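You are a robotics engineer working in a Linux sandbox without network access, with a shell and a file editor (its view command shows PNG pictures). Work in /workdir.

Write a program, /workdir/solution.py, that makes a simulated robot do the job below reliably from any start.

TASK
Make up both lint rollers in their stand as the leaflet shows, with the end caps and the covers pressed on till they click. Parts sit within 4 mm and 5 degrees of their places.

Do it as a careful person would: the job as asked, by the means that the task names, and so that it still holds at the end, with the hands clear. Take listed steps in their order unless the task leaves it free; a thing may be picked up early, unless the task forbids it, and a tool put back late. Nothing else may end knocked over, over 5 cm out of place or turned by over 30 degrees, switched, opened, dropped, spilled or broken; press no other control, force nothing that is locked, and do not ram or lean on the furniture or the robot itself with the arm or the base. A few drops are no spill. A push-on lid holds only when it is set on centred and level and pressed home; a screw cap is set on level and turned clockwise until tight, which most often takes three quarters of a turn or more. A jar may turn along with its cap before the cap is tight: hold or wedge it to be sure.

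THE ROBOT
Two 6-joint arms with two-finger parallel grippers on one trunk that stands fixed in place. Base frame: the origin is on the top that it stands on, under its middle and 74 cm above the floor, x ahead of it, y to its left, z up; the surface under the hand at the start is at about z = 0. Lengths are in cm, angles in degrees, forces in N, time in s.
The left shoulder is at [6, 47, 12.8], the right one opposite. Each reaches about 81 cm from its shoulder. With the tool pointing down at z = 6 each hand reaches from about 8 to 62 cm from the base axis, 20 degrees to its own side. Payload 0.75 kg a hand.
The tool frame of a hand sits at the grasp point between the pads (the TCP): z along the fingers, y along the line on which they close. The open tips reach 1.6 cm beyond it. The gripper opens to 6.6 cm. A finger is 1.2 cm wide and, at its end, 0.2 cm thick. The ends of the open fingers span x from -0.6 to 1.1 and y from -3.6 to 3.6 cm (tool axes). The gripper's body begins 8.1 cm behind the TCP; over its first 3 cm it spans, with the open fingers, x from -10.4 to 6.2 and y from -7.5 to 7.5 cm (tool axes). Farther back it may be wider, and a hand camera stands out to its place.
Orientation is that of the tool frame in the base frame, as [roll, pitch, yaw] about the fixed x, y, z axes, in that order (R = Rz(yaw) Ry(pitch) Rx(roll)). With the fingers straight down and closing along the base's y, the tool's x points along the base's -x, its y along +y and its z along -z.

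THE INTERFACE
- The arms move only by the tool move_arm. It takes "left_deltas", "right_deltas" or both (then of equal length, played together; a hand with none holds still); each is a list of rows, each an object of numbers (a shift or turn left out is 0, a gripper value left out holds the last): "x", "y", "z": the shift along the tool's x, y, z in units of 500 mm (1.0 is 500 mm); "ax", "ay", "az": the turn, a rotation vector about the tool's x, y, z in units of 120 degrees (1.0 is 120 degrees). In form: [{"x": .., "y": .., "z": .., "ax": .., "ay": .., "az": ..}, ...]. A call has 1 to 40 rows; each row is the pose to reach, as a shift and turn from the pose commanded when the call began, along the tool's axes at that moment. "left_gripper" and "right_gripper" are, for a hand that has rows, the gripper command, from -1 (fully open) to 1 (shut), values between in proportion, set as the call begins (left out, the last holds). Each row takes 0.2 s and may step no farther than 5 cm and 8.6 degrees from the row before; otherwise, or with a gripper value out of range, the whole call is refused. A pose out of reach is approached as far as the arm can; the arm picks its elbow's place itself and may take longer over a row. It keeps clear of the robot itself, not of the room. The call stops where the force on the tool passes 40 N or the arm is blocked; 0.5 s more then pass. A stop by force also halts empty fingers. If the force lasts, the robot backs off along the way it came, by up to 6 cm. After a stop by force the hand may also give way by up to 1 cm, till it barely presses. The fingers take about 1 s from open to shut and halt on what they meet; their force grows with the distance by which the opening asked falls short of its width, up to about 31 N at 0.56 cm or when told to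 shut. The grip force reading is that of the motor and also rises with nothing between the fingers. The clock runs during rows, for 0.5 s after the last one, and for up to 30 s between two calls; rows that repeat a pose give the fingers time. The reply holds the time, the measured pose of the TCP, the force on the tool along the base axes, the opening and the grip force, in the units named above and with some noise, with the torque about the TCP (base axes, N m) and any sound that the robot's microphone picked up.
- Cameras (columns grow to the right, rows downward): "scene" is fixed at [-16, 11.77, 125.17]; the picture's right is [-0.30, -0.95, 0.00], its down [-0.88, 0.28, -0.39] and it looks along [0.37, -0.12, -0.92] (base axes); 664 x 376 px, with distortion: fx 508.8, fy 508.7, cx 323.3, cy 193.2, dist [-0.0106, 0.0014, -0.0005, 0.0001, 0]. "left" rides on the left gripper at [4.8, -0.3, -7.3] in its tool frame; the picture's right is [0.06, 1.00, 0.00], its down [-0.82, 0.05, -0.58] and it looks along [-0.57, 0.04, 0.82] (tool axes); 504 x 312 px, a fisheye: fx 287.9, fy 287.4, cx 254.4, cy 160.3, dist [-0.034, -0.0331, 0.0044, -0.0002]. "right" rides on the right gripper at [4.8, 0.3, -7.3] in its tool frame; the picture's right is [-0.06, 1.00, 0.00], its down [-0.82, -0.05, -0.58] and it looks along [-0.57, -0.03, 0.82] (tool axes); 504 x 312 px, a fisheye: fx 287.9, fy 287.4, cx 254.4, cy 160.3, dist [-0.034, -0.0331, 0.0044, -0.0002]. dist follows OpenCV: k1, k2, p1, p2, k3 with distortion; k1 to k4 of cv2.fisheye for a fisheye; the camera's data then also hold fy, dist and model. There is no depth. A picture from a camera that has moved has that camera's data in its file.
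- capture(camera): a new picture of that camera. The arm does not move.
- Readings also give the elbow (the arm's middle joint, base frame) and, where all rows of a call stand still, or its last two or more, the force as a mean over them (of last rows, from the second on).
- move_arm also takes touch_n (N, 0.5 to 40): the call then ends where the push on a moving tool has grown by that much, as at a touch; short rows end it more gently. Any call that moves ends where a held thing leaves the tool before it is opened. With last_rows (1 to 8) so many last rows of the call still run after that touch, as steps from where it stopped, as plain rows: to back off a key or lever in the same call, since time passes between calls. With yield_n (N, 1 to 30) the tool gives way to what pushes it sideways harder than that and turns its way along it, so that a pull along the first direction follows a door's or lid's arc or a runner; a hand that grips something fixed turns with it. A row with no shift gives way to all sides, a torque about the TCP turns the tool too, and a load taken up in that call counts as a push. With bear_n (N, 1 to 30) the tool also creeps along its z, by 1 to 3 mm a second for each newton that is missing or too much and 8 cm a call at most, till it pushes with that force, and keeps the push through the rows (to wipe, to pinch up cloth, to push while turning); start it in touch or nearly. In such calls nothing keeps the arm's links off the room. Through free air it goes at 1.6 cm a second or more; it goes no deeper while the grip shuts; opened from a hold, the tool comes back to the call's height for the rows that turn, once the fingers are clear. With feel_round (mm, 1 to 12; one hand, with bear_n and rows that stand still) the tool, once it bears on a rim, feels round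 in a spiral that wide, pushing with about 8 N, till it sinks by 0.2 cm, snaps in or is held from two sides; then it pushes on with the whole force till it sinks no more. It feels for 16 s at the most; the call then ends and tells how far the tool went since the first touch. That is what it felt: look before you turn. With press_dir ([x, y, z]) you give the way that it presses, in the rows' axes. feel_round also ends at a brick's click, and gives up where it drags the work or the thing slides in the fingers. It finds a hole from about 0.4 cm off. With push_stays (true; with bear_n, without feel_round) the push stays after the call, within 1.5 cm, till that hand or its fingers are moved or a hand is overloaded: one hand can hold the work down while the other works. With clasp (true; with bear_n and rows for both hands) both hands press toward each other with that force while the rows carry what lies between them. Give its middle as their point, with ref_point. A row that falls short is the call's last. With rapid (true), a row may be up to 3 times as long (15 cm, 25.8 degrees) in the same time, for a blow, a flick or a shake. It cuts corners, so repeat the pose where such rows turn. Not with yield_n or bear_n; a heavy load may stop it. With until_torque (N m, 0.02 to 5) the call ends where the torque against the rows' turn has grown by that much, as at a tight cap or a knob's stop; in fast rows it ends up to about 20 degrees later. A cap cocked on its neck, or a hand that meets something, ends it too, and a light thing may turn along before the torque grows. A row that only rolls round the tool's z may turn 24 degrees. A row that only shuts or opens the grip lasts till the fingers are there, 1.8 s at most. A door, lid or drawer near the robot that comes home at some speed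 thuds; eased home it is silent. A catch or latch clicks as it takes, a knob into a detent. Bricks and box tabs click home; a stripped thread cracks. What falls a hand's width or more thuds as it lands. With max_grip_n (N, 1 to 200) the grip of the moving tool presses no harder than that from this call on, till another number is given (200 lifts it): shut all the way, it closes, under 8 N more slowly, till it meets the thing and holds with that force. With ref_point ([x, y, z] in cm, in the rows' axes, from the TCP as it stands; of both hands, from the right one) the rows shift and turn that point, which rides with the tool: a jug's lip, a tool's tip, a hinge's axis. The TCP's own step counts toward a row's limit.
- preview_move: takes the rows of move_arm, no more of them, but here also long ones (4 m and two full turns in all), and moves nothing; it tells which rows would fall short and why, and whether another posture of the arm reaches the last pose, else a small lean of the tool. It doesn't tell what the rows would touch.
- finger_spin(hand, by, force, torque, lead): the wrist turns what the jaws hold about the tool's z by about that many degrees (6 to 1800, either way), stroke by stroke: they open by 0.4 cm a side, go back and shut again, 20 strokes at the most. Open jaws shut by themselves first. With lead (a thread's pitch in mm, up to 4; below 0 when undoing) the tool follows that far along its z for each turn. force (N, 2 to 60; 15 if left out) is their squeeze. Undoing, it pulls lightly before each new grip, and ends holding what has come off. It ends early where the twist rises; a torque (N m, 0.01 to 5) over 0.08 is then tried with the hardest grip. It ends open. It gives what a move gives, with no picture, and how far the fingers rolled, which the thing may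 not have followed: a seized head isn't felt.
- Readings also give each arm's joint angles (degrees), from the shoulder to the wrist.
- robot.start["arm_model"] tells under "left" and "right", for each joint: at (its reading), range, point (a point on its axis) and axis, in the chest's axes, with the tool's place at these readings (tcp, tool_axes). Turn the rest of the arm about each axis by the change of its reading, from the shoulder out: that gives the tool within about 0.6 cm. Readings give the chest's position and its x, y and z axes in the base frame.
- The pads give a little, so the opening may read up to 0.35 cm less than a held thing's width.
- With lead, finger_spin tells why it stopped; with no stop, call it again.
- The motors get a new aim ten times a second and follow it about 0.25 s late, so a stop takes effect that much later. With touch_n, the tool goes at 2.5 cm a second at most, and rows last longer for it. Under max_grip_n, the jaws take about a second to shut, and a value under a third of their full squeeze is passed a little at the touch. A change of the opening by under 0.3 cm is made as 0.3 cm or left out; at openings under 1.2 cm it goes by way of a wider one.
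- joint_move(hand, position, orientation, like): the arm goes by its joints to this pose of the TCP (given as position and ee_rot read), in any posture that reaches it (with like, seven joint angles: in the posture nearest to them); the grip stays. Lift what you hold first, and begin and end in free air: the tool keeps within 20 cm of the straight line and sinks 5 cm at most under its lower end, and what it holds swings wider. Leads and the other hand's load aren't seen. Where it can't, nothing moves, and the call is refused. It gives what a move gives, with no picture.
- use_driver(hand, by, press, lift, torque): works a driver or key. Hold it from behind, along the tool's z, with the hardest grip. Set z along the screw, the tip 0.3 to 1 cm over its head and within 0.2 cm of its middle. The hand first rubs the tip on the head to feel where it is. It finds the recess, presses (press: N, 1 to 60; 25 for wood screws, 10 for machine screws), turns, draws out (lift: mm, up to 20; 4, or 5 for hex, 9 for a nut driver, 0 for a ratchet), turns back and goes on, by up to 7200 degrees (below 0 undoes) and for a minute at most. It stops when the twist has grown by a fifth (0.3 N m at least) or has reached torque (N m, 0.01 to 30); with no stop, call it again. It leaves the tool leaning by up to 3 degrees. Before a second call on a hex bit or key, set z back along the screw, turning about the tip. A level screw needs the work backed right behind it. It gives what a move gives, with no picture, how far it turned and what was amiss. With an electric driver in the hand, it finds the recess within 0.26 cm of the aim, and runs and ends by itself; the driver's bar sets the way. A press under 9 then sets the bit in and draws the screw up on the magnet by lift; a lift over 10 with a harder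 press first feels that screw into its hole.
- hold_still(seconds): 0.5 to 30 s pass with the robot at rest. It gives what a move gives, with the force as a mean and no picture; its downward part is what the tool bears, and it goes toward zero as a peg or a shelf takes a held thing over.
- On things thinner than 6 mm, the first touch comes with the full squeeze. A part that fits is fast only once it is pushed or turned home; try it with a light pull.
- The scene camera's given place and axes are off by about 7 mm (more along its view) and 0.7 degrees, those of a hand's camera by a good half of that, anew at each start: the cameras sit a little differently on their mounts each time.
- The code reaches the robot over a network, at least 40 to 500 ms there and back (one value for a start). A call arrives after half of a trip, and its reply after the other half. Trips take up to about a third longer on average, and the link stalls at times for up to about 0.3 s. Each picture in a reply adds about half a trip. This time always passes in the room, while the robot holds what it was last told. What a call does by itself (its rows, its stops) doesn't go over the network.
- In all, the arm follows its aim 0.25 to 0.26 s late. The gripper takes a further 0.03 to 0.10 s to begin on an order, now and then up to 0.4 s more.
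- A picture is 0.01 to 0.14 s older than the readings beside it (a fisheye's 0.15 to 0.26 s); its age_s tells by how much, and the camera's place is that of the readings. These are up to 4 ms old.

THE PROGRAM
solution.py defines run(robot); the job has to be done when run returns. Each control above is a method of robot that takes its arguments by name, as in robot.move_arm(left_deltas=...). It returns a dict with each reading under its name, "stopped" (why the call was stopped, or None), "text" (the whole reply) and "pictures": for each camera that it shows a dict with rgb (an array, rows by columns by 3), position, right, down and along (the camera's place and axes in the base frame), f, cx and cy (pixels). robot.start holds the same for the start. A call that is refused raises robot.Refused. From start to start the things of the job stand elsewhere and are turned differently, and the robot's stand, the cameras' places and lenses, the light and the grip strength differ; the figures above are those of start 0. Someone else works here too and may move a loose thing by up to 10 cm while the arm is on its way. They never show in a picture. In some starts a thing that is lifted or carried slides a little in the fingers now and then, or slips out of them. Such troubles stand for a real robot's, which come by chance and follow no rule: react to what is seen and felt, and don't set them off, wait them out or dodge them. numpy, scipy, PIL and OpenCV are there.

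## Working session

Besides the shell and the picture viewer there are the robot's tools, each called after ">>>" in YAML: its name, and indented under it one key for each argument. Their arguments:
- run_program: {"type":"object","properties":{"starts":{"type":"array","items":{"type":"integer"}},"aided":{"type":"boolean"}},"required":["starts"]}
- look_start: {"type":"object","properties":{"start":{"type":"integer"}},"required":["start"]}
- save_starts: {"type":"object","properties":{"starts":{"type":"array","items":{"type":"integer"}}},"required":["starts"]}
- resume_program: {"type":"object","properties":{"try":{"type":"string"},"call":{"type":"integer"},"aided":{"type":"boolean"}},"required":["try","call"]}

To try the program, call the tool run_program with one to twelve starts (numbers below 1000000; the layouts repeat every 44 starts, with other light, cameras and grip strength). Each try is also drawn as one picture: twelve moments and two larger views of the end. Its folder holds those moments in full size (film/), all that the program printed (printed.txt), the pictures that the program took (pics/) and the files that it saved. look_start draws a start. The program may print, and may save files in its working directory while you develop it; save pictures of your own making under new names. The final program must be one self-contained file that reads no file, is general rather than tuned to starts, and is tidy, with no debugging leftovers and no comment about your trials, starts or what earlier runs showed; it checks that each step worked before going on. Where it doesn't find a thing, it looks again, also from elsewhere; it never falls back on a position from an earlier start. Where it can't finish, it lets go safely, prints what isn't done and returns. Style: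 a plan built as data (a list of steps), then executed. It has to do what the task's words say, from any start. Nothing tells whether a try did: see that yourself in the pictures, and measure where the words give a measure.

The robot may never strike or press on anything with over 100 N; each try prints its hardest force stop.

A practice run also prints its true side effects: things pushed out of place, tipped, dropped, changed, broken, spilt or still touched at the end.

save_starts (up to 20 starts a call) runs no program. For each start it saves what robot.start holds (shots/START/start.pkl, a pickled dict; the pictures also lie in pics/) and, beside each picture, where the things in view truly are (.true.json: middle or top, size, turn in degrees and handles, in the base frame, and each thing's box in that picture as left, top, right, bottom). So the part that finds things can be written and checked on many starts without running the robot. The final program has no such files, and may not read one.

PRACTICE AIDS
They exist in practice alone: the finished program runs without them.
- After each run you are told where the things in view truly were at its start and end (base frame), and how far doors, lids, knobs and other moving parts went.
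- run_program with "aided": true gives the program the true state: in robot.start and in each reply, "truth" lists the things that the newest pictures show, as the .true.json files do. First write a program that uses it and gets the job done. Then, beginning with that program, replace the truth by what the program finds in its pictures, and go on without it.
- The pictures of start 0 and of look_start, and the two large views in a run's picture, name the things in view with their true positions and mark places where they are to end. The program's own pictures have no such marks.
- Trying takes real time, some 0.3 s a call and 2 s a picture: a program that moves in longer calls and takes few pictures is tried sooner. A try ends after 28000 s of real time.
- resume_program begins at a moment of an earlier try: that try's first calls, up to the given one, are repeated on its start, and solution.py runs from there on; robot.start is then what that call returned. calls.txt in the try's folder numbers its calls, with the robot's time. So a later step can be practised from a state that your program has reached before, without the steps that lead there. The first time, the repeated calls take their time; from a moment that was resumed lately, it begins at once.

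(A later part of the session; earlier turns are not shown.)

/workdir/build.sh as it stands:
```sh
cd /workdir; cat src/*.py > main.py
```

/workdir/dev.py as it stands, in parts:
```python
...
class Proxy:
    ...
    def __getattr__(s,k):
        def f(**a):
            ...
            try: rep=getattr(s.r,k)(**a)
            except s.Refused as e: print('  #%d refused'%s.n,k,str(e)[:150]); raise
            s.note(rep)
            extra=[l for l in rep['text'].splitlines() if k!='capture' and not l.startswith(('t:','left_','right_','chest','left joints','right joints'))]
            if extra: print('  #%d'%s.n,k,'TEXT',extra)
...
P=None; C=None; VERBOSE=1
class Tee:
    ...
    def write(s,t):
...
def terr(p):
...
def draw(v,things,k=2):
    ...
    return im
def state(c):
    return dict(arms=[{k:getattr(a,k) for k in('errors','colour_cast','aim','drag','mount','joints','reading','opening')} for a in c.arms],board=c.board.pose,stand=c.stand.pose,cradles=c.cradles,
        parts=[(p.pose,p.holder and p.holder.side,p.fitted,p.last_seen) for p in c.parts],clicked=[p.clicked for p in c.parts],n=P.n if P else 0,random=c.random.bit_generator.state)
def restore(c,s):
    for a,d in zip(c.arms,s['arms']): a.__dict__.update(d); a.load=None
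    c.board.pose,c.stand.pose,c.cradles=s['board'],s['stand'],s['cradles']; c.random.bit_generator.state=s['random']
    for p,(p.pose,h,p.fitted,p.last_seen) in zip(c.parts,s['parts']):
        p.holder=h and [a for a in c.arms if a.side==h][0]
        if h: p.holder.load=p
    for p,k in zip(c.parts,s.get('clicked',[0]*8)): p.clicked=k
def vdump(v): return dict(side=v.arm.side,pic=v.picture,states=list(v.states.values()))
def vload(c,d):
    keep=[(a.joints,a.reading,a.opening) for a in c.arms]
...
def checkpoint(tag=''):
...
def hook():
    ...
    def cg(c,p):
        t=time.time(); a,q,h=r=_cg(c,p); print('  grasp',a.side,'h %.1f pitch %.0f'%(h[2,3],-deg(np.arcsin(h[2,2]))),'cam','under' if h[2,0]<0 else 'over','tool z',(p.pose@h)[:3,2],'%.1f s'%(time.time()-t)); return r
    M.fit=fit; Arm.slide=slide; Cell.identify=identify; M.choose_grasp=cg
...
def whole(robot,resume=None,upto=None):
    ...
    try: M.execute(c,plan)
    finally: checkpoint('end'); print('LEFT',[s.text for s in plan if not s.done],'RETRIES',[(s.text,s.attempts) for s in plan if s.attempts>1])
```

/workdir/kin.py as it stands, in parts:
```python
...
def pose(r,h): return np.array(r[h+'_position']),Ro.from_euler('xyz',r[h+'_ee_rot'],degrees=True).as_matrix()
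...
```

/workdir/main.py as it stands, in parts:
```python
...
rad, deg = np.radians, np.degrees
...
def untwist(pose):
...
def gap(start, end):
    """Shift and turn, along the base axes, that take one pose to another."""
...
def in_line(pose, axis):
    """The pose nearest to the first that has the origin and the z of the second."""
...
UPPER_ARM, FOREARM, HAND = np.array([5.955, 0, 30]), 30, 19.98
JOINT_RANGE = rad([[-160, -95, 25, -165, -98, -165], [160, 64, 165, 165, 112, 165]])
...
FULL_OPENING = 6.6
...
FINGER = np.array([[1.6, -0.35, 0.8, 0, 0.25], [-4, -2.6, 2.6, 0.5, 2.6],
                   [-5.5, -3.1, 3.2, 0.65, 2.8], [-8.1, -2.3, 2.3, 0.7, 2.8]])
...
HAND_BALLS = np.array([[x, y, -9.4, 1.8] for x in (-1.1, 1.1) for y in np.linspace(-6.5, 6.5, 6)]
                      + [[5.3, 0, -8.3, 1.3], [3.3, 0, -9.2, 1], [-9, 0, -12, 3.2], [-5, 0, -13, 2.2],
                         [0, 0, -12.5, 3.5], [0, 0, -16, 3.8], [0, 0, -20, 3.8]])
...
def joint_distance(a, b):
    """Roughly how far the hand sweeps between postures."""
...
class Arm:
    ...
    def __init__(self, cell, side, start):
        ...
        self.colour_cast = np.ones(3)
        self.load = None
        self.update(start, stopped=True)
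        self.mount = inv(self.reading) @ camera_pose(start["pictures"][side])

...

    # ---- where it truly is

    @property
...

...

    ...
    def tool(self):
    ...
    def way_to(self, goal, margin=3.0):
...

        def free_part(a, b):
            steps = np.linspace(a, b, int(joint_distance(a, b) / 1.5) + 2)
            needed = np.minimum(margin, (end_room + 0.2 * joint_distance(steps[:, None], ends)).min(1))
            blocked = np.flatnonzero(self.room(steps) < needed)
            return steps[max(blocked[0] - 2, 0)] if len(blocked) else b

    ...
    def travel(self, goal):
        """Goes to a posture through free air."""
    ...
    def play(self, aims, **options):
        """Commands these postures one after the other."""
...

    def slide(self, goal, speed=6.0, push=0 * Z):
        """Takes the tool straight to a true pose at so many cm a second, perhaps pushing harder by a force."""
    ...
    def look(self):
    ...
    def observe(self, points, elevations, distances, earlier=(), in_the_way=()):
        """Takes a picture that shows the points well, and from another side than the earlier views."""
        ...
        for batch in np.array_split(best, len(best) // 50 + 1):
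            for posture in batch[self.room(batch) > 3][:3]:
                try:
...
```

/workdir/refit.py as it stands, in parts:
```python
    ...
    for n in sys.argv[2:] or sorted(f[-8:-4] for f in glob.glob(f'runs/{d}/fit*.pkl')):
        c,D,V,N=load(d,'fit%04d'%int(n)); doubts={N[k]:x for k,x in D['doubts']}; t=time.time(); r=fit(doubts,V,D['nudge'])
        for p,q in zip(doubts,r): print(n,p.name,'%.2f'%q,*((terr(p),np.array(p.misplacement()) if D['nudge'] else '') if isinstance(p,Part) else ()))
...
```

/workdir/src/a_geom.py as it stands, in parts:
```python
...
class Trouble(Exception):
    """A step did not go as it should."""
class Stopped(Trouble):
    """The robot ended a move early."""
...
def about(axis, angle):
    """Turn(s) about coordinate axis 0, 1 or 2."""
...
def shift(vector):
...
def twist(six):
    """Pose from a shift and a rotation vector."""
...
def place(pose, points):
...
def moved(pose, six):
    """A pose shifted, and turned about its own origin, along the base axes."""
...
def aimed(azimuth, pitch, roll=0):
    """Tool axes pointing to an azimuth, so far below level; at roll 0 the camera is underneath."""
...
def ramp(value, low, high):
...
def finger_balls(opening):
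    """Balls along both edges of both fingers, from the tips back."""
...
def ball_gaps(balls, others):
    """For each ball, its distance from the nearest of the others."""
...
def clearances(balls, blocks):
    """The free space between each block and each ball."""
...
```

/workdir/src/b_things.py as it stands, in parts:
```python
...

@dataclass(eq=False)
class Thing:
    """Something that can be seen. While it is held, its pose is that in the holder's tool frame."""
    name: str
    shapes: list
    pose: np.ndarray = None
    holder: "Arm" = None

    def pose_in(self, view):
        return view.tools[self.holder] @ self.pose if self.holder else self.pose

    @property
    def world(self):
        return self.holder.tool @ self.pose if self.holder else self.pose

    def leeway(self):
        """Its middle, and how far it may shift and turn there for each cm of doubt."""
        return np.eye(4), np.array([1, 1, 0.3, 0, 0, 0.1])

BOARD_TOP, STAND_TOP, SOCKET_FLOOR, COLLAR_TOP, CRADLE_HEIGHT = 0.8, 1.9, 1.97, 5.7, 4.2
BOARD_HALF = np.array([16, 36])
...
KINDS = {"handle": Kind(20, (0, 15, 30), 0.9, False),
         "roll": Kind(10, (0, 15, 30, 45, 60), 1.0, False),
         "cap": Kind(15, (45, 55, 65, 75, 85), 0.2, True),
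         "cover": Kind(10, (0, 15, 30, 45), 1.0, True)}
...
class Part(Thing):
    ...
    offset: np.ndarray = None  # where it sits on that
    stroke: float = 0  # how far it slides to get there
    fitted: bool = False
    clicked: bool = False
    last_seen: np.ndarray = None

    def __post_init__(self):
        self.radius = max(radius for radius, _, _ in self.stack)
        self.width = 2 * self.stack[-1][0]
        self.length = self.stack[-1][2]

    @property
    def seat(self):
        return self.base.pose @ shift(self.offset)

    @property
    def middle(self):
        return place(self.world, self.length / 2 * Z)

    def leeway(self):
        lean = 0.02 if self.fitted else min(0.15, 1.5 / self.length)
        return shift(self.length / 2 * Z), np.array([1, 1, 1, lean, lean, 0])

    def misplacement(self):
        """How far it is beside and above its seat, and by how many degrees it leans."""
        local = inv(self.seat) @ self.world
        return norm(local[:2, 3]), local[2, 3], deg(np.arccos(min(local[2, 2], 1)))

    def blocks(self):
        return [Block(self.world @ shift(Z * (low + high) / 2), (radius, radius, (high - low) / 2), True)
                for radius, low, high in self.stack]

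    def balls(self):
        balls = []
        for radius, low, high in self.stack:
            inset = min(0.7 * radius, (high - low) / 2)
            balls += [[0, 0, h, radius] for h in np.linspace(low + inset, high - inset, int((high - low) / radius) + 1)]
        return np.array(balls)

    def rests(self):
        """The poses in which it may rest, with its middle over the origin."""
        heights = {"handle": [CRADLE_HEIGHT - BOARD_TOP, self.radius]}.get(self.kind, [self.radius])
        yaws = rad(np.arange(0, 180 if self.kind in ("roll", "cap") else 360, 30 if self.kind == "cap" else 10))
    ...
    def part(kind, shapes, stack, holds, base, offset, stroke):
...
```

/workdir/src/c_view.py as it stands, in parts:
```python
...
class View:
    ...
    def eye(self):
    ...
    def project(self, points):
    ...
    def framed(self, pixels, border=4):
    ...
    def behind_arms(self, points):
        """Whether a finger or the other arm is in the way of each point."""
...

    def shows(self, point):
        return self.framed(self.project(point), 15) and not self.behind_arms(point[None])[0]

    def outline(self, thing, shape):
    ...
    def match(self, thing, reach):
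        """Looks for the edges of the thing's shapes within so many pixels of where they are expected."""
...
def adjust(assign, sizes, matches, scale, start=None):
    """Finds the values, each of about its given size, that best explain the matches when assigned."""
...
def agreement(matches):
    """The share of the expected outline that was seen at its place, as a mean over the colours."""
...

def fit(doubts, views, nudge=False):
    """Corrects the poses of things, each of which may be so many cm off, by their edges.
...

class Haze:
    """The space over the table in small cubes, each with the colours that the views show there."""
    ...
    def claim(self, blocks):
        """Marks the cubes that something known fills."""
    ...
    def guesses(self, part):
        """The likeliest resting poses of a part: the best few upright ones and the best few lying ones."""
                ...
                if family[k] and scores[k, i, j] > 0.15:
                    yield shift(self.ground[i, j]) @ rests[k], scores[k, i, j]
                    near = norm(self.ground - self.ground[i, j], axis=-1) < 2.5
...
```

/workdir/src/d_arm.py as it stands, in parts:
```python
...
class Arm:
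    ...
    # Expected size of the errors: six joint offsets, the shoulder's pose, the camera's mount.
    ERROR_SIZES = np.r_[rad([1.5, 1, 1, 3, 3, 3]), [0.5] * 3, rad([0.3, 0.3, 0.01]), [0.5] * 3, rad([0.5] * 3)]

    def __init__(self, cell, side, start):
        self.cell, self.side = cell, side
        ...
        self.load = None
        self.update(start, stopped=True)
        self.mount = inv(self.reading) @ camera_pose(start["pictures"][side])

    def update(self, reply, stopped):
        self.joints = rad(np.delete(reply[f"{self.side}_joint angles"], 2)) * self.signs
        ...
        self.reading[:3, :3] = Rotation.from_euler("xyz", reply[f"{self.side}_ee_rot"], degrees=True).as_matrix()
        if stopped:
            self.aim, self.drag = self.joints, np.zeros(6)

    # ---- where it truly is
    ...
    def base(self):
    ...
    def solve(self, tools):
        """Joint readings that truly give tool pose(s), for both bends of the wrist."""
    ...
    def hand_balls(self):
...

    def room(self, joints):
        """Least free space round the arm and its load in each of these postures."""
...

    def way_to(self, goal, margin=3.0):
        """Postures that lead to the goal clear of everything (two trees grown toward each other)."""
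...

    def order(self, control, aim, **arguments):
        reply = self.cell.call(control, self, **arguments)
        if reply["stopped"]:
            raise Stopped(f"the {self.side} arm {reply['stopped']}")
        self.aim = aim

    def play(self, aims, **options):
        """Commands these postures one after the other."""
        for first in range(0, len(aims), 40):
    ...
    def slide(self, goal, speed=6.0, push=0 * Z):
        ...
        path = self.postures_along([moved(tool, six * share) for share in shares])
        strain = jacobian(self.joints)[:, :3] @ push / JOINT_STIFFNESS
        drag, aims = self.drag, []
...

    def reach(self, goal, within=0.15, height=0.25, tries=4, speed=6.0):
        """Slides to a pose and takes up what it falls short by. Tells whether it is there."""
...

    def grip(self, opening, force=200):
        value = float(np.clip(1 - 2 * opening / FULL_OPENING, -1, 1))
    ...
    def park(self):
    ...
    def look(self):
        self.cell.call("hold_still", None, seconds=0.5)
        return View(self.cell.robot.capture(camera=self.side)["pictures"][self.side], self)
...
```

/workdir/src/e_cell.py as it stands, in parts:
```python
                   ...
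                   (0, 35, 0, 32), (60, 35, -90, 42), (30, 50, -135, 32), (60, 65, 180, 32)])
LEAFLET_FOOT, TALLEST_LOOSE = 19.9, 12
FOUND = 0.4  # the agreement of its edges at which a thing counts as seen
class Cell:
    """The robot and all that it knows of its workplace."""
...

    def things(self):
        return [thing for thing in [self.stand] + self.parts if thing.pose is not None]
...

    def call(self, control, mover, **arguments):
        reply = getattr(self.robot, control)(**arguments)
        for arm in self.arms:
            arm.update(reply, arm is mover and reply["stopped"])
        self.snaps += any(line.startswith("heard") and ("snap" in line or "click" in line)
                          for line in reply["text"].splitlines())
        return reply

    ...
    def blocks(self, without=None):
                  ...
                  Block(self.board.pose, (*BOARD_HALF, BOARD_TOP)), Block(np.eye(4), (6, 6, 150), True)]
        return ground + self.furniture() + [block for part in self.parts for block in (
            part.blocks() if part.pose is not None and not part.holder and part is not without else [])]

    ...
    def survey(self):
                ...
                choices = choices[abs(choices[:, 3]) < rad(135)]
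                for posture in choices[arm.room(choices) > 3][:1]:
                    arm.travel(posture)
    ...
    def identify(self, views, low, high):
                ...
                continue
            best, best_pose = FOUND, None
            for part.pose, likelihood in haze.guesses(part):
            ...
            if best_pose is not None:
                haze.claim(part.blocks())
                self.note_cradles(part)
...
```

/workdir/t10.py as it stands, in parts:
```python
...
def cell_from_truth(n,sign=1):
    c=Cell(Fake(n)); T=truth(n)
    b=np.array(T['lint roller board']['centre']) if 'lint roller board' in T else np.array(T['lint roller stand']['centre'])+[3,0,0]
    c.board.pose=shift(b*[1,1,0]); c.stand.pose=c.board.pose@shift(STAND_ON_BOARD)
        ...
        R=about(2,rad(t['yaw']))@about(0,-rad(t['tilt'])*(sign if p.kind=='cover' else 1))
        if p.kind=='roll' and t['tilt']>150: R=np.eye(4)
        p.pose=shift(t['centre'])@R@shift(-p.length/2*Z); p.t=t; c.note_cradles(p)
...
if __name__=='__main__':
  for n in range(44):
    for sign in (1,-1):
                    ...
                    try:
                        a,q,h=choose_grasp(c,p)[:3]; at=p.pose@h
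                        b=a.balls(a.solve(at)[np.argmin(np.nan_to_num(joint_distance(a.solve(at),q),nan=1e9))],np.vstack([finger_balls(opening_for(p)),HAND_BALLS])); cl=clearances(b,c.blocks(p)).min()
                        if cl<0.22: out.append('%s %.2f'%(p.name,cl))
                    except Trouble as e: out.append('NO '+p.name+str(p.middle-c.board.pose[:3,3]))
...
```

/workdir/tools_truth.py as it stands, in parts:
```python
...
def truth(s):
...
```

```bash
cd /workdir && cp -r src src_017 && python3 - <<'E'
import re
def sub(f,a,b):
    s=open('src/'+f).read(); assert s.count(a)==1,(f,a,s.count(a)); open('src/'+f,'w').write(s.replace(a,b))
def between(f,a,b,new):
    s=open('src/'+f).read(); i=s.index(a); j=s.index(b,i) if b else len(s); open('src/'+f,'w').write(s[:i]+new+s[j:])

between('b_things.py','@dataclass(eq=False)\nclass Thing','BOARD_TOP, STAND_TOP','''@dataclass(eq=False)
class Thing:
    """Something that can be seen. If an arm or another thing carries it, its pose is relative to that."""
    name: str
    shapes: list
    pose: np.ndarray = None
    carrier: object = None

    def pose_in(self, view):
        return self.carrier.pose_in(view) @ self.pose if self.carrier else self.pose

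    @property
    def world(self):
        return self.carrier.world @ self.pose if self.carrier else self.pose


''')
between('b_things.py','    fitted: bool = False','    def blocks(self)','''    fitted: bool = False
    clicked: bool = False
    upright: bool = False
    taken_from: np.ndarray = None

    def __post_init__(self):
        self.radius = max(radius for radius, _, _ in self.stack)
        self.width = 2 * self.stack[-1][0]
        self.length = self.stack[-1][2]

    @property
    def seat(self):
        return self.base.world @ shift(self.offset)

    @property
    def middle(self):
        return place(self.world, self.length / 2 * Z)

    def hand_to(self, carrier):
        self.pose, self.carrier = inv(carrier.world) @ self.world if carrier else self.world, carrier

    # ---- how it may be off: a frame on it, and the sizes of its shifts and turns along that frame's axes

    def free(self, doubt):
        lean = min(0.15, 1.5 / self.length)
        return shift(self.length / 2 * Z), doubt * np.array([1, 1, 1, lean, lean, 0])

    def resting(self, doubt):
        turn = 0.15 * norm(self.pose[:2, 2])
        return inv(self.pose) @ shift(self.middle), np.array([doubt, doubt, 0.15, 0.01, 0.01, doubt * turn])

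    def seated(self):
        if self.kind == "handle":
            return np.eye(4), np.array([0.12, 0.12, 0.12, 0.02, 0.02, 0])
        return np.eye(4), np.array([0.04, 0.04, 0.04, 0, 0, 0])

    def misplacement(self):
        """How far it is beside and above its seat, and by how many degrees it leans."""
        local = inv(self.seat) @ self.world
        return norm(local[:2, 3]), local[2, 3], deg(np.arccos(min(local[2, 2], 1)))

''')
sub('b_things.py','    stroke: float = 0  # how far it slides to get there\n','    stroke: float = 0  # how far it slides to get there\n    last_seen: np.ndarray = None\n')

between('c_view.py','def fit(doubts','class Haze','''def fit(leeways, views, doubt, nudge=False):
    """Corrects the poses of things, each within its leeway, by edges that may be so many cm off.

    With nudge, the cameras may move a little too. Tells for each thing how well its edges then agree.
    """
    movers = {**leeways, **dict.fromkeys(views * nudge, (np.eye(4), np.repeat([0.05, 0.002], 3)))}
    starts, sizes = [mover.pose for mover in movers], np.array([own for _, own in movers.values()])
    free, values = sizes > 1e-3, None

    def assign(numbers):
        sixes = np.zeros(sizes.shape)
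        sixes[free] = numbers
        for (mover, (frame, _)), start, six in zip(movers.items(), starts, sixes):
            mover.pose = start @ frame @ twist(six) @ inv(frame)

    for share in (1, 0.6, 0.3, 0.1):
        matches = []
        for (thing, (frame, _)), view in itertools.product(leeways.items(), views):
            scale = view.focal[0] / norm((thing.pose_in(view) @ frame)[:3, 3] - view.eye)
            matches += view.match(thing, np.clip(share * doubt * scale, 2.5, 30))
        values = adjust(assign, sizes[free], matches, 0.6 + 3 * share * doubt, values)
    return [agreement([match for match in matches if match.thing is thing]) for thing in leeways]


def fit_best(part, guesses, views, doubt, least=0.0):
    """Fits a part from each of these poses and keeps the best fit, or None if none agrees well enough."""
    best, best_pose = least - 0.04, None
    for part.pose in guesses:
        near = sorted((view for view in views if view.shows(part)), key=lambda view: norm(view.eye - part.middle))
        merit = fit({part: part.free(doubt)}, near[:6], doubt)[0] if len(near) > 1 else -1
        if merit > best + 0.04:
            best, best_pose = merit, part.pose
    part.pose = best_pose


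''')
sub('c_view.py','''    def shows(self, point):
        return self.framed(self.project(point), 15) and not self.behind_arms(point[None])[0]
''','''    def shows(self, part):
        axis = place(part.pose_in(self), np.outer([0.1, 0.5, 0.9], part.length * Z))
        return (self.framed(self.project(axis), 15) & (part.carrier is not None or ~self.behind_arms(axis))).any()
''')
sub('c_view.py','yield shift(self.ground[i, j]) @ rests[k], scores[k, i, j]','yield shift(self.ground[i, j]) @ rests[k]')

between('e_cell.py','            best, best_pose = FOUND, None','                haze.claim(part.blocks())','''            fit_best(part, haze.guesses(part), views, 0.8, FOUND)
            if part.pose is not None:
''')
sub('e_cell.py','''        return ground + self.furniture() + [block for part in self.parts for block in (
            part.blocks() if part.pose is not None and not part.holder and part is not without else [])]''',
'''        standing = [part for part in self.things()[1:] if part is not without and part.carrier not in self.arms]
        return ground + self.furniture() + [block for part in standing for block in part.blocks()]''')
sub('e_cell.py','LEAFLET_FOOT, TALLEST_LOOSE = 19.9, 12','LEAFLET_FOOT, TALLEST_LOOSE = 20.2, 12')
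between('e_cell.py','        for arm in self.arms:\n            arm.update','        self.snaps +=','''        for arm in self.arms:
            arm.update(reply)
''')
sub('e_cell.py','def call(self, control, mover, **arguments):','def call(self, control, **arguments):')

f='d_arm.py'
sub(f,'''        self.update(start, stopped=True)
''','''        self.update(start)
        self.aim, self.drag = self.joints, np.zeros(6)
''')
sub(f,'def update(self, reply, stopped):','def update(self, reply):')
sub(f,'''        if stopped:
            self.aim, self.drag = self.joints, np.zeros(6)
''','')
sub(f,'''    @property
    def camera_mount''','''    world = tool

    def pose_in(self, view):
        return view.tools[self]

    @property
    def camera_mount''')
between(f,'    def room(self, joints)','    def way_to','''    def apart(self, joints):
        """How much farther than it has to be the other arm is, in each of these postures."""
        other = self.cell.other(self)
        others = other.balls(other.joints, other.hand_balls())
        return ball_gaps(self.balls(joints, self.hand_balls()), others).min(-1) - self.SPACING

    def room(self, joints):
        """Least free space round the arm and its load in each of these postures."""
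        on_tool = self.hand_balls()
        balls = self.balls(joints, on_tool)
        far_from_wrist = np.flatnonzero(norm(on_tool[:, :3] + HAND * Z, axis=1) > 10)
        return np.min([clearances(balls, self.cell.blocks()).min((0, -1)), self.apart(joints),
                       ball_gaps(balls[:, far_from_wrist], balls[:, len(on_tool):]).min(-1) + 2.5], 0)

''')
sub(f,'''rad([0.5] * 3)]
''','''rad([0.5] * 3)]
    SPACING = 4  # kept between the arms
''')
between(f,'    def order(self','    def play','''    def order(self, control, aim, **arguments):
        reply = self.cell.call(control, **arguments)
        self.aim = aim
        if reply["stopped"] or "out of reach" in reply["text"]:
            self.aim, self.drag = self.joints, np.zeros(6)
            raise Stopped(f"a move of the {self.side} arm ended early ({reply['stopped'] or 'out of reach'})")

''')
sub(f,'''        strain = jacobian''','''        if self.apart(path).min() < 1:
            self.cell.other(self).park()
        strain = jacobian''')
between(f,'    def reach(self','    def grip(self','''    def reach(self, goal, within=0.15, height=0.25, speed=6.0):
        """Slides to a pose through free air, and takes up what it falls short by."""
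        for attempt in range(5):
            six = gap(self.tool, goal)
            if norm(six[:2]) < within and abs(six[2]) < height and norm(six[3:]) < within / 10:
                return
            if attempt > 1 and norm(six[:3]) > 1:
                raise Stopped(f"the {self.side} arm is held up")
            self.slide(goal, speed)

    def creep(self, goal, way, step, limit=0.75):
        """Nears a pose along a way in short steps, till it is there or held up. Tells how far it is from it."""
        left, lag = gap(self.tool, goal)[:3] @ way, 0
        while left > 0.12 and lag < min(limit, 0.15 + left):
            wanted = max(left - step, 0)
            target = shift(-wanted * way) @ goal
            stray = gap(target, self.tool)
            stray[:3] -= stray[:3] @ way * way
            self.slide(moved(target, 0.4 * stray), speed=3)
            left = gap(self.tool, goal)[:3] @ way
            lag = max(lag + left - wanted, 0)
        return left

''')
sub(f,'self.cell.call("hold_still", None, seconds=0.5)','self.cell.call("hold_still", seconds=0.5)')
E
cat > src/f_grasp.py <<'E'


# ---------------------------------------------------------------- choosing a grasp

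HOVER, LIFT, GAP = 7, 7, 1.5  # before gripping, after gripping, and before going in
TIP = np.array([0.22, 0, 1.6])
# How much wider than a part the fingers open, how far their tips pass its axis at most, and the cost of that.
ROOMY, SNUG = (2.0, 1.0, 0.0), (0.9, 0.4, 1.5)


@dataclass
class Grasp:
    arm: Arm
    posture: np.ndarray  # from which the hand sets out
    hold: np.ndarray  # the tool's pose in the part's frame
    opening: float


def opening_for(part, spare=ROOMY[0]):
    return min(part.width + spare, FULL_OPENING)


def awkwardness(arm, ways, opening, blocks):
    """Rates ways of the tool (way, pose along it) by free space and by the joints' reserve.

    Gives the cost of each way, infinite if it cannot be gone, and the postures along it.
    """
    joints = arm.solve(ways)
    reserve = deg(np.minimum(joints - JOINT_RANGE[0], JOINT_RANGE[1] - joints).min((-2, -1)))
    bend = deg(abs(joints[..., 4]).min(-1))
    possible = (reserve > 3) & (bend > 12) & (np.ptp(joints, axis=-2).max(-1) < rad(100))
    cost = np.full(possible.shape, np.inf)
    on_tool = np.vstack([finger_balls(opening), HAND_BALLS])
    balls = arm.balls(joints[possible], on_tool)
    wanted = np.r_[np.clip(1.4 - 0.25 * on_tool[:, 2], 1, 3.5), np.full(balls.shape[-2] - len(on_tool), 4)]
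    tight = np.maximum(1 - clearances(balls, blocks) / wanted, 0).max((-2, -1))
    cost[possible] = (np.where(tight < 1, 2 * tight ** 2, np.inf).sum(0) + ramp(reserve[possible], 12, 0) ** 2
                      + ramp(bend[possible], 35, 10) ** 2 + ramp(deg(abs(joints[possible][:, 0, 3])), 100, 170))
    return cost.min(0), joints[np.argmin(cost, 0), np.arange(len(ways))]


def ways_in(part, tools):
    """For tool poses in the part's frame: the way down to its seat and away again."""
    seated, start = part.seat @ tools, shift((part.stroke + GAP + 1.5) * Z)
    return np.stack([start @ seated, shift(part.stroke / 2 * Z) @ seated, seated, seated @ shift(-HOVER * Z)], 1)


def choose_grasp(cell, part):
    """The grasp with most room both where the part is and where it is to go."""
    best, choice, kind = np.inf, None, KINDS[part.kind]
    for (spare, depth, cost), arm, height, pitch, roll in itertools.product(
            (ROOMY, SNUG), cell.arms, part.holds, kind.pitches, (0, 180)):
        if cost > best:
            break
        holds = shift(height * Z) @ aimed(np.arange(0, 360, 10), pitch, roll) @ shift(min(kind.beyond, depth) * Z - TIP)
        at, opening = part.world @ holds, opening_for(part, spare)
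        taking, postures = awkwardness(arm, np.stack([at @ shift(-HOVER * Z), at, shift(LIFT * Z) @ at], 1),
                                       opening, cell.blocks())
        taking += cost + 6 * at[:, 2, 1] ** 2 * (abs(part.world[2, 2]) < 0.7) + 0.02 * abs(pitch - kind.pitches[1])
        if taking.min() < best:
            cost = taking.min() + awkwardness(arm, ways_in(part, holds), opening_for(part), cell.blocks(part))[0].min()
            if cost < best:
                best, choice = cost, Grasp(arm, postures[np.argmin(taking), 0], holds[np.argmin(taking)], opening)
    if choice is None:
        raise Trouble(f"there is no way to grip the {part.name}")
    return choice


def choose_push(cell, part):
    """The steepest way to set the shut fingertips on the part's top that leaves the hand room."""
    best, choice = np.inf, None
    for arm, pitch, roll in itertools.product(cell.arms, range(85, 44, -10), (0, 180)):
        lowest_edge = np.array([FINGER[0, 1 if roll else 2], 0, TIP[2]])
        holds = shift(part.length * Z) @ aimed(np.arange(0, 360, 10), pitch, roll) @ shift(-lowest_edge)
        at = part.world @ holds
        cost, postures = awkwardness(arm, np.stack([shift(3.5 * Z) @ at, at], 1), 0, cell.blocks(part))
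        if cost.min() - pitch / 100 < best:
            best, choice = cost.min() - pitch / 100, Grasp(arm, postures[np.argmin(cost), 0], holds[np.argmin(cost)], 0)
    if choice is None:
        raise Trouble(f"there is no way to press the {part.name}")
    return choice
E
sh build.sh; python3 - <<'E'
s=open('/workdir/t10.py').read()
s=s.replace("np.array(T['lint roller stand']['centre'])+[3,0,0]","np.array(T['large roller handle']['centre'])+[0.2,-26.9,0]")
s=s.replace("a,q,h=choose_grasp(c,p)[:3];","g=choose_grasp(c,p); a,q,h=g.arm,g.posture,g.hold;").replace("finger_balls(opening_for(p))","finger_balls(g.opening)").replace("if cl<0.22: out.append('%s %.2f'%(p.name,cl))","if cl<0.22 or g.opening<opening_for(p): out.append('%s %.2f open %.1f z %s y %s'%(p.name,cl,g.opening,at[:3,2],at[:3,1]))")
open('/workdir/t10.py','w').write(s)
E
time python3 t10.py
```

```text
10 -1 ['large cover 0.55 open 5.9 z [-0.3  -0.46 -0.84] y [ 0.76  0.41 -0.5 ]']
15 1 ['large cover 0.07 open 5.9 z [ 0.24 -0.71 -0.66] y [0.94 0.   0.34]']
15 -1 ['large cover 0.02 open 5.9 z [ 0.15  0.5  -0.85] y [-0.98 -0.   -0.17]']
18 1 ['small cap 0.09 open 4.6 z [ 0.11  0.01 -0.99] y [0.81 0.58 0.09]']
24 1 ['large cap 0.20 open 5.6 z [ 0.62  0.34 -0.71] y [-0.48  0.87  0.  ]']
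35 1 ['large cap 0.20 open 5.6 z [ 0.04  0.42 -0.91] y [-1.    0.09  0.  ]']
39 1 ['large cap 0.01 open 5.6 z [-0.21 -0.68 -0.71] y [ 0.96 -0.29  0.  ]']
40 1 ['NO small cap[ 16.9 -10.4   1.3]']
43 1 ['small cap 0.04 open 4.6 z [-0.05  0.3  -0.95] y [ 0.01 -0.95 -0.3 ]']
real	0m59.474s
user	0m58.823s
sys	0m0.278s
```

```bash
cd /workdir && python3 - <<'E'
s=open('/workdir/t10.py').read()
s=s.replace("        if p.kind=='roll' and","        if p.kind=='cap': R=about(1,rad(t['tilt']))\n        if p.kind=='roll' and")
s=s.replace("for n in range(44):","for n in [int(a) for a in sys.argv[1:]] or range(44):").replace("out.append('%s %.2f open","print(p.middle-c.board.pose[:3,3],clearances(b,c.blocks(p)).min(1).argmin()); out.append('%s %.2f open")
open('/workdir/t10.py','w').write(s)
E
python3 t10.py 12 18 24 35 39 40 43; python3 - <<'E'
from tools_truth import *
for n in (24,35,39,18):
    T=truth(n); print(n,[(k[:5]+k[-3:],T[k]['centre'],T[k]['yaw']) for k in T if 'cap' in k or 'cover' in k or 'stand' in k or 'large roller h' in k])
E
```

```text
[ 15.  -10.4   1.6] 1
24 1 ['large cap 0.20 open 5.6 z [ 0.61  0.35 -0.71] y [-0.5   0.87  0.  ]']
[  6.2 -10.1   1.6] 1
35 1 ['large cap 0.20 open 5.6 z [-0.24 -0.66 -0.71] y [ 0.94 -0.34  0.  ]']
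[ 6.8 -9.9  1.6] 1
39 1 ['large cap 0.20 open 4.5 z [-0.24 -0.66 -0.71] y [ 0.94 -0.34  0.  ]']
[16.7 -4.2  1.3] 0
43 1 ['small cap 0.29 open 3.5 z [ 0.15  0.45 -0.88] y [-0.57  0.77  0.3 ]']
24 [('largedle', [32.3, 36.0, 4.2], -90.0), ('largecap', [47.5, -1.4, 1.6], 59.0), ('largever', [44.7, 19.0, 3.4], 88.0), ('smallcap', [43.9, -12.7, 1.6], -66.0), ('smallver', [26.4, -11.4, 2.9], 149.0), ('lint and', [29.5, 9.0, 3.3], -90.0)]
35 [('largedle', [32.3, 26.0, 4.2], -90.0), ('largecap', [38.7, -11.1, 1.6], 85.0), ('largever', [40.7, -18.4, 3.4], -81.0), ('smallcap', [49.3, -5.4, 1.3], 73.0), ('smallver', [37.9, -34.9, 2.9], 154.0), ('lint and', [29.5, -1.0, 3.3], -90.0)]
39 [('largedle', [32.3, 26.0, 4.2], -90.0), ('largecap', [39.3, -10.9, 1.6], 103.0), ('largever', [41.7, -17.3, 3.4], 138.0), ('smallcap', [39.9, -3.0, 1.6], -70.0), ('smallver', [31.7, -30.7, 2.9], 88.0), ('lint and', [29.5, -1.0, 3.3], -90.0)]
18 [('largedle', [32.3, 30.9, 4.2], -90.0), ('largecap', [46.9, 21.2, 1.6], -83.0), ('largever', [41.1, 8.1, 3.4], -153.0), ('smallcap', [49.1, 15.0, 1.4], -153.0), ('smallver', [42.2, -24.2, 2.9], 163.0)]
```

View /workdir/shots/18/pics/000_scene.png

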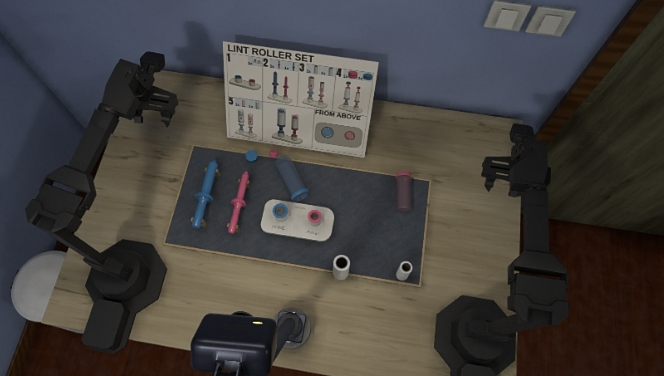

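```bash
cd /workdir && python3 - <<'E'
def sub(f,a,b):
    s=open('src/'+f).read(); assert s.count(a)==1,(f,a,s.count(a)); open('src/'+f,'w').write(s.replace(a,b))
def between(f,a,b,new):
    s=open('src/'+f).read(); i=s.index(a); j=s.index(b,i) if b else len(s); open('src/'+f,'w').write(s[:i]+new+s[j:])
f='d_arm.py'
sub(f,'        self.load = None\n','')
sub(f,'''    # ---- where it truly is
''','''    @property
    def load(self):
        return next((part for part in self.cell.parts if part.carrier is self), None)

    # ---- where it truly is
''')
between(f,'    def room(self, joints)','        def free_part','''    def gaps(self, joints):
        """For each of these postures, the free space to each block, to the other arm and to the arm itself."""
        on_tool = self.hand_balls()
        balls = self.balls(joints, on_tool)
        far_from_wrist = np.flatnonzero(norm(on_tool[:, :3] + HAND * Z, axis=1) > 10)
        return np.vstack([clearances(balls, self.cell.blocks()).min(-1), self.apart(joints),
                          ball_gaps(balls[:, far_from_wrist], balls[:, len(on_tool):]).min(-1) + 2.5]).T

    def roomy(self, joints):
        return joints[self.gaps(joints).min(1) > self.MARGIN]

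    def way_to(self, goal):
        """Postures that lead to the goal clear of everything (two trees grown toward each other)."""
        ends = np.array([self.joints, goal])
        end_gaps = self.gaps(ends) - 0.3

''')
sub(f,'''            needed = np.minimum(margin, (end_room + 0.2 * joint_distance(steps[:, None], ends)).min(1))
            blocked = np.flatnonzero(self.room(steps) < needed)
''','''            needed = (end_gaps + 0.15 * joint_distance(steps[:, None], ends)[..., None]).min(1)
            blocked = np.flatnonzero((self.gaps(steps) < np.minimum(needed, self.MARGIN)).any(1))
''')
sub(f,'    SPACING = 4  # kept between the arms\n','    MARGIN, SPACING = 3, 4  # kept from things when moving freely, and in addition from the other arm\n')
sub(f,'batch[self.room(batch) > 3][:3]','self.roomy(batch)[:3]')
sub('e_cell.py','choices[arm.room(choices) > 3][:1]','arm.roomy(choices)[:1]')
sub(f,'''    def grip(self''','''    @contextlib.contextmanager
    def close_work(self, extra=0.0):
        """After trouble in here, the tool first rises to its present height, and by so much more."""
        height = self.tool[2, 3] + extra
        try:
            yield
        except Trouble:
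            self.slide(shift((height - self.tool[2, 3]) * Z) @ self.tool, speed=4)
            raise

    def grip(self''')
sub('b_things.py','    taken_from: np.ndarray = None\n','    taken_from: tuple = None  # the posture over where it lay, and the tool pose there\n')
E
cat > src/g_steps.py <<'E'


# ---------------------------------------------------------------- the steps

def lose(part):
    """Forgets where a part is, so that it will be looked for."""
    part.last_seen = part.middle[:2]
    part.pose = part.carrier = None
    part.fitted = part.clicked = False


def check_hold(arm):
    part = arm.load
    if arm.opening < 0.6:
        lose(part)
        raise Trouble(f"the {part.name} has left the fingers")


def set_out(cell, grasp):
    cell.other(grasp.arm).park()
    grasp.arm.grip(grasp.opening)
    grasp.arm.travel(grasp.posture)
    return grasp.arm


def close_on(part, grasp):
    """Brings the fingers round a part and shuts them. Tells whether they have it."""
    arm, goal = grasp.arm, part.world @ grasp.hold
    if arm.creep(goal, goal[:3, 2], 0.9) > 0.45:
        return False
    arm.reach(goal, within=0.12, height=0.15, speed=4)
    arm.grip(0, KINDS[part.kind].squeeze)
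    if abs(arm.opening - part.width + 0.1) > 0.6:
        arm.grip(grasp.opening)
        return False
    return True


def take(cell, part):
    """Picks a part up, looking at it on the way in since it may have been moved."""
    def still_there(doubt):
        return fit({part: part.resting(doubt)}, [arm.look()], doubt)[0] > 0.25

    grasp = choose_grasp(cell, part)
    arm = set_out(cell, grasp)
    with arm.close_work(extra=4):
        there = still_there(1.0)
        if there:
            arm.reach(part.world @ grasp.hold @ shift(-3.5 * Z), within=0.25, speed=4)
        if not (there and still_there(0.4) and close_on(part, grasp)):
            lose(part)
            raise Trouble(f"the {part.name} is not where it was")
    part.pose, part.carrier, low = inv(grasp.hold), arm, arm.tool
    arm.slide(shift(LIFT * Z) @ low, speed=5)
    part.taken_from = arm.joints, low
    check_hold(arm)


def let_go(arm, part):
    """Opens the fingers and draws them back."""
    arm.grip(opening_for(part))
    arm.slide(arm.tool @ shift(-HOVER * Z), speed=5)


def put_back(arm):
    """Lays the part that an arm holds down where it came from."""
    part = arm.load
    arm.cell.other(arm).park()
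    arm.travel(part.taken_from[0])
    arm.creep(part.taken_from[1], -Z, 0.5)
    lose(part)
    let_go(arm, part)


def held_over_seat(part, height):
    """The tool pose that holds the part so high over its seat."""
    return in_line(part.world, part.seat @ shift(height * Z)) @ inv(part.pose)


def carry(cell, part):
    """Brings a held part over its seat, from the side that leaves the arm most room."""
    arm = part.carrier
    tools = about(2, rad(np.arange(0, 360, 10))) @ inv(part.pose)
    cost, postures = awkwardness(arm, ways_in(part, tools), opening_for(part), cell.blocks())
    if np.isinf(cost.min()):
        raise Trouble(f"the {part.name} cannot be put in as it is held")
    cell.other(arm).park()
    arm.travel(postures[np.argmin(cost), 0])
    check_hold(arm)


def measure(cell, part, arm, count):
    """Measures a part against what it goes on, with this arm's camera and from more sides with the other's."""
    held = part.carrier is arm
    points = place(part.world, np.linspace(-7, min(part.length, 7 if held else 20), 9)[:, None] * Z)
    fitted = [other for other in cell.parts if other.fitted and other is not part]
    views = []
    for _ in range(count):
        views.append(cell.other(arm).observe(points[points[:, 2] > 3], (0, 45), (18, 32), views,
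                                             [other for other in fitted if other.colour != part.colour]))
    views.append(arm.look())
    leeways = {}
    for other in fitted:
        if other.colour == part.colour and (held or (part.kind, other.kind) != ("cover", "roll")):
            other.pose, leeways[other] = shift(other.offset), other.seated()
    leeways = leeways or {cell.stand: (np.eye(4), np.array([0.5, 0.5, 0.15, 0, 0, 0.05]))}
    if held:
        # It may have turned between the fingers.
        before, pads = part.pose, shift(TIP - KINDS[part.kind].beyond * Z)
        turns = np.array([0, 1, -1, 2, -2]) * min(0.3, 2.5 / part.length)
        fit_best(part, pads @ about(1, turns) @ inv(pads) @ before, views, 1.0)
        part.pose = before if part.pose is None else part.pose
    seen = fit({part: part.free(0.6), **leeways}, views, 0.8, nudge=True)
    return min(seen[0], max(seen[1:])) > 0.3


def line_up(cell, part):
    """Measures a held part just over its seat, until it is in line with it."""
    arm = part.carrier
    for _ in range(4):
        before = part.pose
        seen = measure(cell, part, arm, 2)
        check_hold(arm)
        beside, _, lean = part.misplacement()
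        if not seen:
            part.pose = before
        elif beside < 1 and lean < 5:
            return
        else:
            carry(cell, part)
    raise Trouble(f"the {part.name} cannot be seen well enough")


def lower(arm, part):
    """Slides a part down to its seat, in short steps while it enters."""
    arm.reach(held_over_seat(part, part.stroke + 1.2), within=0.2, height=0.3, speed=3)
    with arm.close_work(extra=0.5):
        for height, step in ((max(part.stroke - 3.5, 0.05), 0.4), (0.05, 1.0)):
            if part.misplacement()[1] > height + 0.45:
                left = arm.creep(held_over_seat(part, height), -part.seat[:3, 2], step)
                check_hold(arm)
                if left > 0.45:
                    raise Trouble(f"the {part.name} did not go on")


def check_seat(cell, part, arm, height):
    """Makes sure that a part stands on its seat, or no more than so high over it."""
    found, part.fitted = None, False
    for count in (1, 2, 2):
        part.pose = in_line(part.pose, shift(part.offset))
        if measure(cell, part, arm, count):
            found, (beside, above, lean) = part.world, part.misplacement()
            if beside < 0.5 and above < height and lean < 8:
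                part.pose, part.fitted = part.pose if part.kind == "handle" else shift(part.offset), True
                return
    lose(part)
    part.pose = found
    raise Trouble(f"the {part.name} is not on its seat")


def set_in_place(cell, part):
    if cell.missing():
        cell.search()
    if not part.carrier:
        take(cell, part)
    arm = cell.nearest_arm()
    if part.carrier in cell.arms:
        arm, snaps = part.carrier, cell.snaps
        carry(cell, part)
        line_up(cell, part)
        lower(arm, part)
        part.hand_to(part.base)
        part.clicked = cell.snaps > snaps
        let_go(arm, part)
    check_seat(cell, part, arm, 1.0 if KINDS[part.kind].clicks else 0.4)


def press_home(cell, part):
    """Presses on a part with the shut fingertips, harder and harder until it clicks."""
    push = choose_push(cell, part)
    arm, touch, snaps = set_out(cell, push), part.world @ push.hold, cell.snaps
    with arm.close_work():
        arm.reach(shift(1.2 * Z) @ touch)
        arm.creep(shift(-Z) @ touch, -Z, 0.4, limit=0.4)
        at_touch = arm.aim
        with contextlib.suppress(Stopped):
            for _ in range(10):
                if cell.snaps == snaps and gap(touch, arm.tool)[2] > -1:
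                    arm.slide(arm.tool, push=-5 * Z)
            arm.play(np.linspace(arm.aim, at_touch, 4)[1:])
        part.clicked = cell.snaps > snaps
    arm.reach(shift(4 * Z) @ touch, within=0.6, height=0.8)
    arm.grip(FULL_OPENING)
    check_seat(cell, part, arm, 0.4 if part.clicked else 1.0)
    if not part.clicked:
        raise Trouble(f"the {part.name} did not click")


def stand_upright(cell, cover):
    """A roller has some play in its socket: if it leans there, takes it by its cover and centres it."""
    centred = cell.stand.pose @ shift(cover.base.offset + cover.offset)
    if norm(place(inv(centred) @ cover.world, cover.length * Z)[:2]) > 0.25:
        grasp = choose_grasp(cell, cover)
        arm = set_out(cell, grasp)
        arm.reach(cover.world @ grasp.hold @ shift(-3.5 * Z), within=0.25, speed=4)
        if close_on(cover, grasp):
            arm.reach(in_line(cover.world, centred) @ grasp.hold, within=0.1, speed=2)
        let_go(arm, cover)
        check_seat(cell, cover, arm, 0.4)
        if norm(place(inv(centred) @ cover.world, cover.length * Z)[:2]) > 0.33:
            raise Trouble(f"the {cover.name} still leans")
    cover.upright = True


def look_round(cell, _):
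    cell.search(cell.survey())


def draw_back(cell, _):
    for arm in sorted(cell.arms, key=lambda arm: -arm.tool[2, 3]):
        if arm.load:
            put_back(arm)
        arm.park()
E
cat > src/h_plan.py <<'E'


# ---------------------------------------------------------------- the plan

ATTEMPTS = 6


@dataclass
class Step:
    text: str
    action: object
    part: Part = None
    sign: str = None  # what holds of the part once the step is done, and as long as it stays done
    attempts: int = 0
    finished: bool = False

    @property
    def done(self):
        return getattr(self.part, self.sign) if self.part else self.finished


def make_plan(cell):
    plan = [Step("look over the workplace", look_round)]
    for kind, handling in KINDS.items():
        for part in (part for part in cell.parts if part.kind == kind):
            plan.append(Step(f"set the {part.name} in its place", set_in_place, part, "fitted"))
            if handling.clicks:
                plan.append(Step(f"press the {part.name} on till it clicks", press_home, part, "clicked"))
            if kind == "cover":
                plan.append(Step(f"stand the roller with the {part.name} upright", stand_upright, part, "upright"))
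    return plan + [Step("draw the hands back", draw_back)]


def recover(cell, regrip):
    """After trouble: finds out what the hands still hold, and perhaps lays it down to grip it anew."""
    cell.call("hold_still", seconds=1.0)
    for arm in cell.arms:
        if arm.load:
            check_hold(arm)
            if regrip:
                put_back(arm)


@contextlib.contextmanager
def attempt(cell, text):
    try:
        yield
    except (Trouble, cell.robot.Refused) as trouble:
        print(f"Could not {text}: {trouble}.")


def execute(cell, plan):
    """Works at the first step that is not done, until all are or one has failed too often."""
    while (step := next((step for step in plan if not step.done), None)) and step.attempts < ATTEMPTS:
        step.attempts += 1
        with attempt(cell, step.text):
            step.action(cell, step.part)
            step.finished = True
            continue
        with attempt(cell, "carry on as before"):
            recover(cell, regrip=step.attempts % 2 == 0)
    if step:
        with attempt(cell, "clear the hands"):
            draw_back(cell, None)


def run(robot):
    warnings.filterwarnings("ignore", "Gimbal lock")
    cell = Cell(robot)
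    plan = make_plan(cell)
    execute(cell, plan)
    left = [step.text for step in plan if not step.done]
    print("Not done: " + "; ".join(left) + "." if left else "Both lint rollers are made up.")
E
python3 - <<'E'
import os; os.chdir('/workdir')
def sub(f,a,b):
    s=open(f).read(); assert s.count(a)==1,(f,a,s.count(a)); open(f,'w').write(s.replace(a,b))
def between(f,a,b,new):
    s=open(f).read(); i=s.index(a); j=s.index(b,i) if b else len(s); open(f,'w').write(s[:i]+new+s[j:])
sub('src/e_cell.py','''    def things(self):''','''    def nearest_arm(self):
        return min(self.arms, key=lambda arm: norm(arm.tool[:2, 3] - self.stand.pose[:2, 3]))

    def things(self):''')
f='dev.py'
between(f,"            extra=[l","            return rep","""            extra=[l for l in rep['text'].splitlines() if k!='capture' and not l.startswith(('t:','left_','right_','chest','left joints','right joints','stops so far'))]
            if extra: print('  #%d'%s.n,k,'TEXT',extra)
""")
sub(f,"print('  #%d refused'%s.n,k,str(e)[:150]); raise","print('  #%d refused'%s.n,k,str(e)[:150],a.get('hand'),np.array(a.get('like',0)),'from',[deg(x.joints) for x in C.arms]); s.n-=1; raise")
between(f,"def state(c):","def vdump","""def state(c):
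    return dict(arms=[{k:getattr(a,k) for k in('errors','colour_cast','aim','drag','mount','joints','reading','opening')} for a in c.arms],board=c.board.pose,stand=c.stand.pose,cradles=c.cradles,
        parts=[dict({k:getattr(p,k) for k in('pose','fitted','clicked','upright','last_seen','taken_from')},carrier=p.carrier and getattr(p.carrier,'side','base')) for p in c.parts],n=P.n if P else 0,random=c.random.bit_generator.state)
def restore(c,s):
    for a,d in zip(c.arms,s['arms']): a.__dict__.update(d)
    c.board.pose,c.stand.pose,c.cradles=s['board'],s['stand'],s['cradles']; c.random.bit_generator.state=s['random']
    for i,(p,d) in enumerate(zip(c.parts,s['parts'])):
        if isinstance(d,tuple): d=dict(pose=d[0],carrier=d[1],fitted=d[2],last_seen=d[3],clicked=s['clicked'][i]); old=True
        else: old=False
        p.__dict__.update(d); p.carrier={None:None,'left':c.arms[0],'right':c.arms[1],'base':p.base}[p.carrier]
        if old and p.fitted: p.hand_to(p.base)
""")
between(f,"    def fit(doubts","    def slide(s","""    def fit(doubts,views,doubt,nudge=False):
        if sys._getframe(1).f_code.co_name=='fit_best': return _fit(doubts,views,doubt,nudge)
        pickle.dump(dict(state=state(C),doubts=[(t.name,d) for t,d in doubts.items()],doubt=doubt,views=[vdump(v) for v in views],nudge=nudge,truth=P.truth),open('fit%04d.pkl'%P.n,'wb'))
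        before=[t.world for t in doubts]; r=_fit(doubts,views,doubt,nudge)
        for t,b,q in zip(doubts,before,r):
            m=shift(getattr(t,'length',0)/2*Z); g=gap(b@m,t.world@m)
            print('  #%d fit %s %.2f moved %.2f cm %.1f deg'%(P.n,t.name,q,norm(g[:3]),deg(norm(g[3:]))),*((terr(t),'mis',np.array(t.misplacement()) if t.base.pose is not None and nudge else '') if isinstance(t,Part) else ()))
        cv2.imwrite('fit%04d.jpg'%P.n,np.hstack([draw(v,doubts) for v in views])); return r
    _fb=M.fit_best
    def fit_best(part,guesses,views,*a):
        b=part.pose; _fb(part,guesses,views,*a)
        if b is not None and part.pose is not None:
            pads=shift(TIP-KINDS[part.kind].beyond*Z); g=untwist(inv(pads)@part.pose@inv(b)@pads); print('  #%d inhand %s shift'%(P.n,part.name),g[:3],'turn',deg(g[3:]))
    M.fit_best=fit_best
""")
sub(f,"t=time.time(); a,q,h=r=_cg(c,p);","t=time.time(); r=_cg(c,p); a,h=r.arm,r.hold;")
sub(f,"'tool z',(p.pose@h)[:3,2],","'tool z',(p.world@h)[:3,2],'open',r.opening,")
sub('refit.py',"r=fit(doubts,V,D['nudge'])","r=fit(doubts,V,D['doubt'],D['nudge'])")
sub(f,"checkpoint('end'); print('LEFT'","checkpoint('end'); print('LEFT t=%.0f'%P.t")
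E
sh build.sh; python3 -c "import dev"; grep -n "holder\|\.room(\|leeway()" main.py
```

```text
(no output)
```

>>> run_program:
  starts: [15]
  aided: true

```text
start 15: the program ran to its end; ended at 1021 s after 745 calls; force stops 0; side effects: none; picture: runs/018_start15/film.png
truly, at the start (base frame, cm): large roller handle middle [27.3, 25.9, 4.2], turned -90.0 degrees; large sticky roll middle [22.2, -16.6, 5.8], turned -26.0 degrees; small roller handle middle [26.3, 15.9, 4.2], turned -90.0 degrees; small sticky roll middle [5.9, -20.9, 1.6], turned 87.0 degrees; large end cap middle [37.7, -10.4, 1.6], turned 149.0 degrees; large roller cover middle [45.3, -17.7, 2.6], turned 0.0 degrees; small end cap middle [42.6, 17.1, 1.6], turned -132.0 degrees; small roller cover middle [36.3, -33.3, 2.9], turned -126.0 degrees; lint roller stand middle [24.5, -1.0, 3.3], turned -90.0 degrees; lint roller board middle [27.5, -1.0, 2.2], turned -90.0 degrees; lint roller leaflet middle [57.0, -1.0, 13.3], turned -90.0 degrees
truly, at the end (base frame, cm): large roller handle middle [25.1, 3.8, 12.3], turned 133.0 degrees; large sticky roll middle [25.0, 3.7, 16.6], turned -96.0 degrees; small roller handle middle [25.1, -5.8, 11.3], turned 123.0 degrees; small sticky roll middle [25.1, -5.7, 15.6], turned 174.0 degrees; large end cap middle [25.1, 3.8, 22.5], turned 150.0 degrees; large roller cover middle [25.1, 3.8, 17.4], turned 163.0 degrees; small end cap middle [25.1, -5.8, 20.5], turned 148.0 degrees; small roller cover middle [25.1, -5.8, 16.4], turned -128.0 degrees
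Could not set the large cover in its place: the large cover did not go on.
LEFT t=1020 [] RETRIES [('set the large cover in its place', 2)]
```

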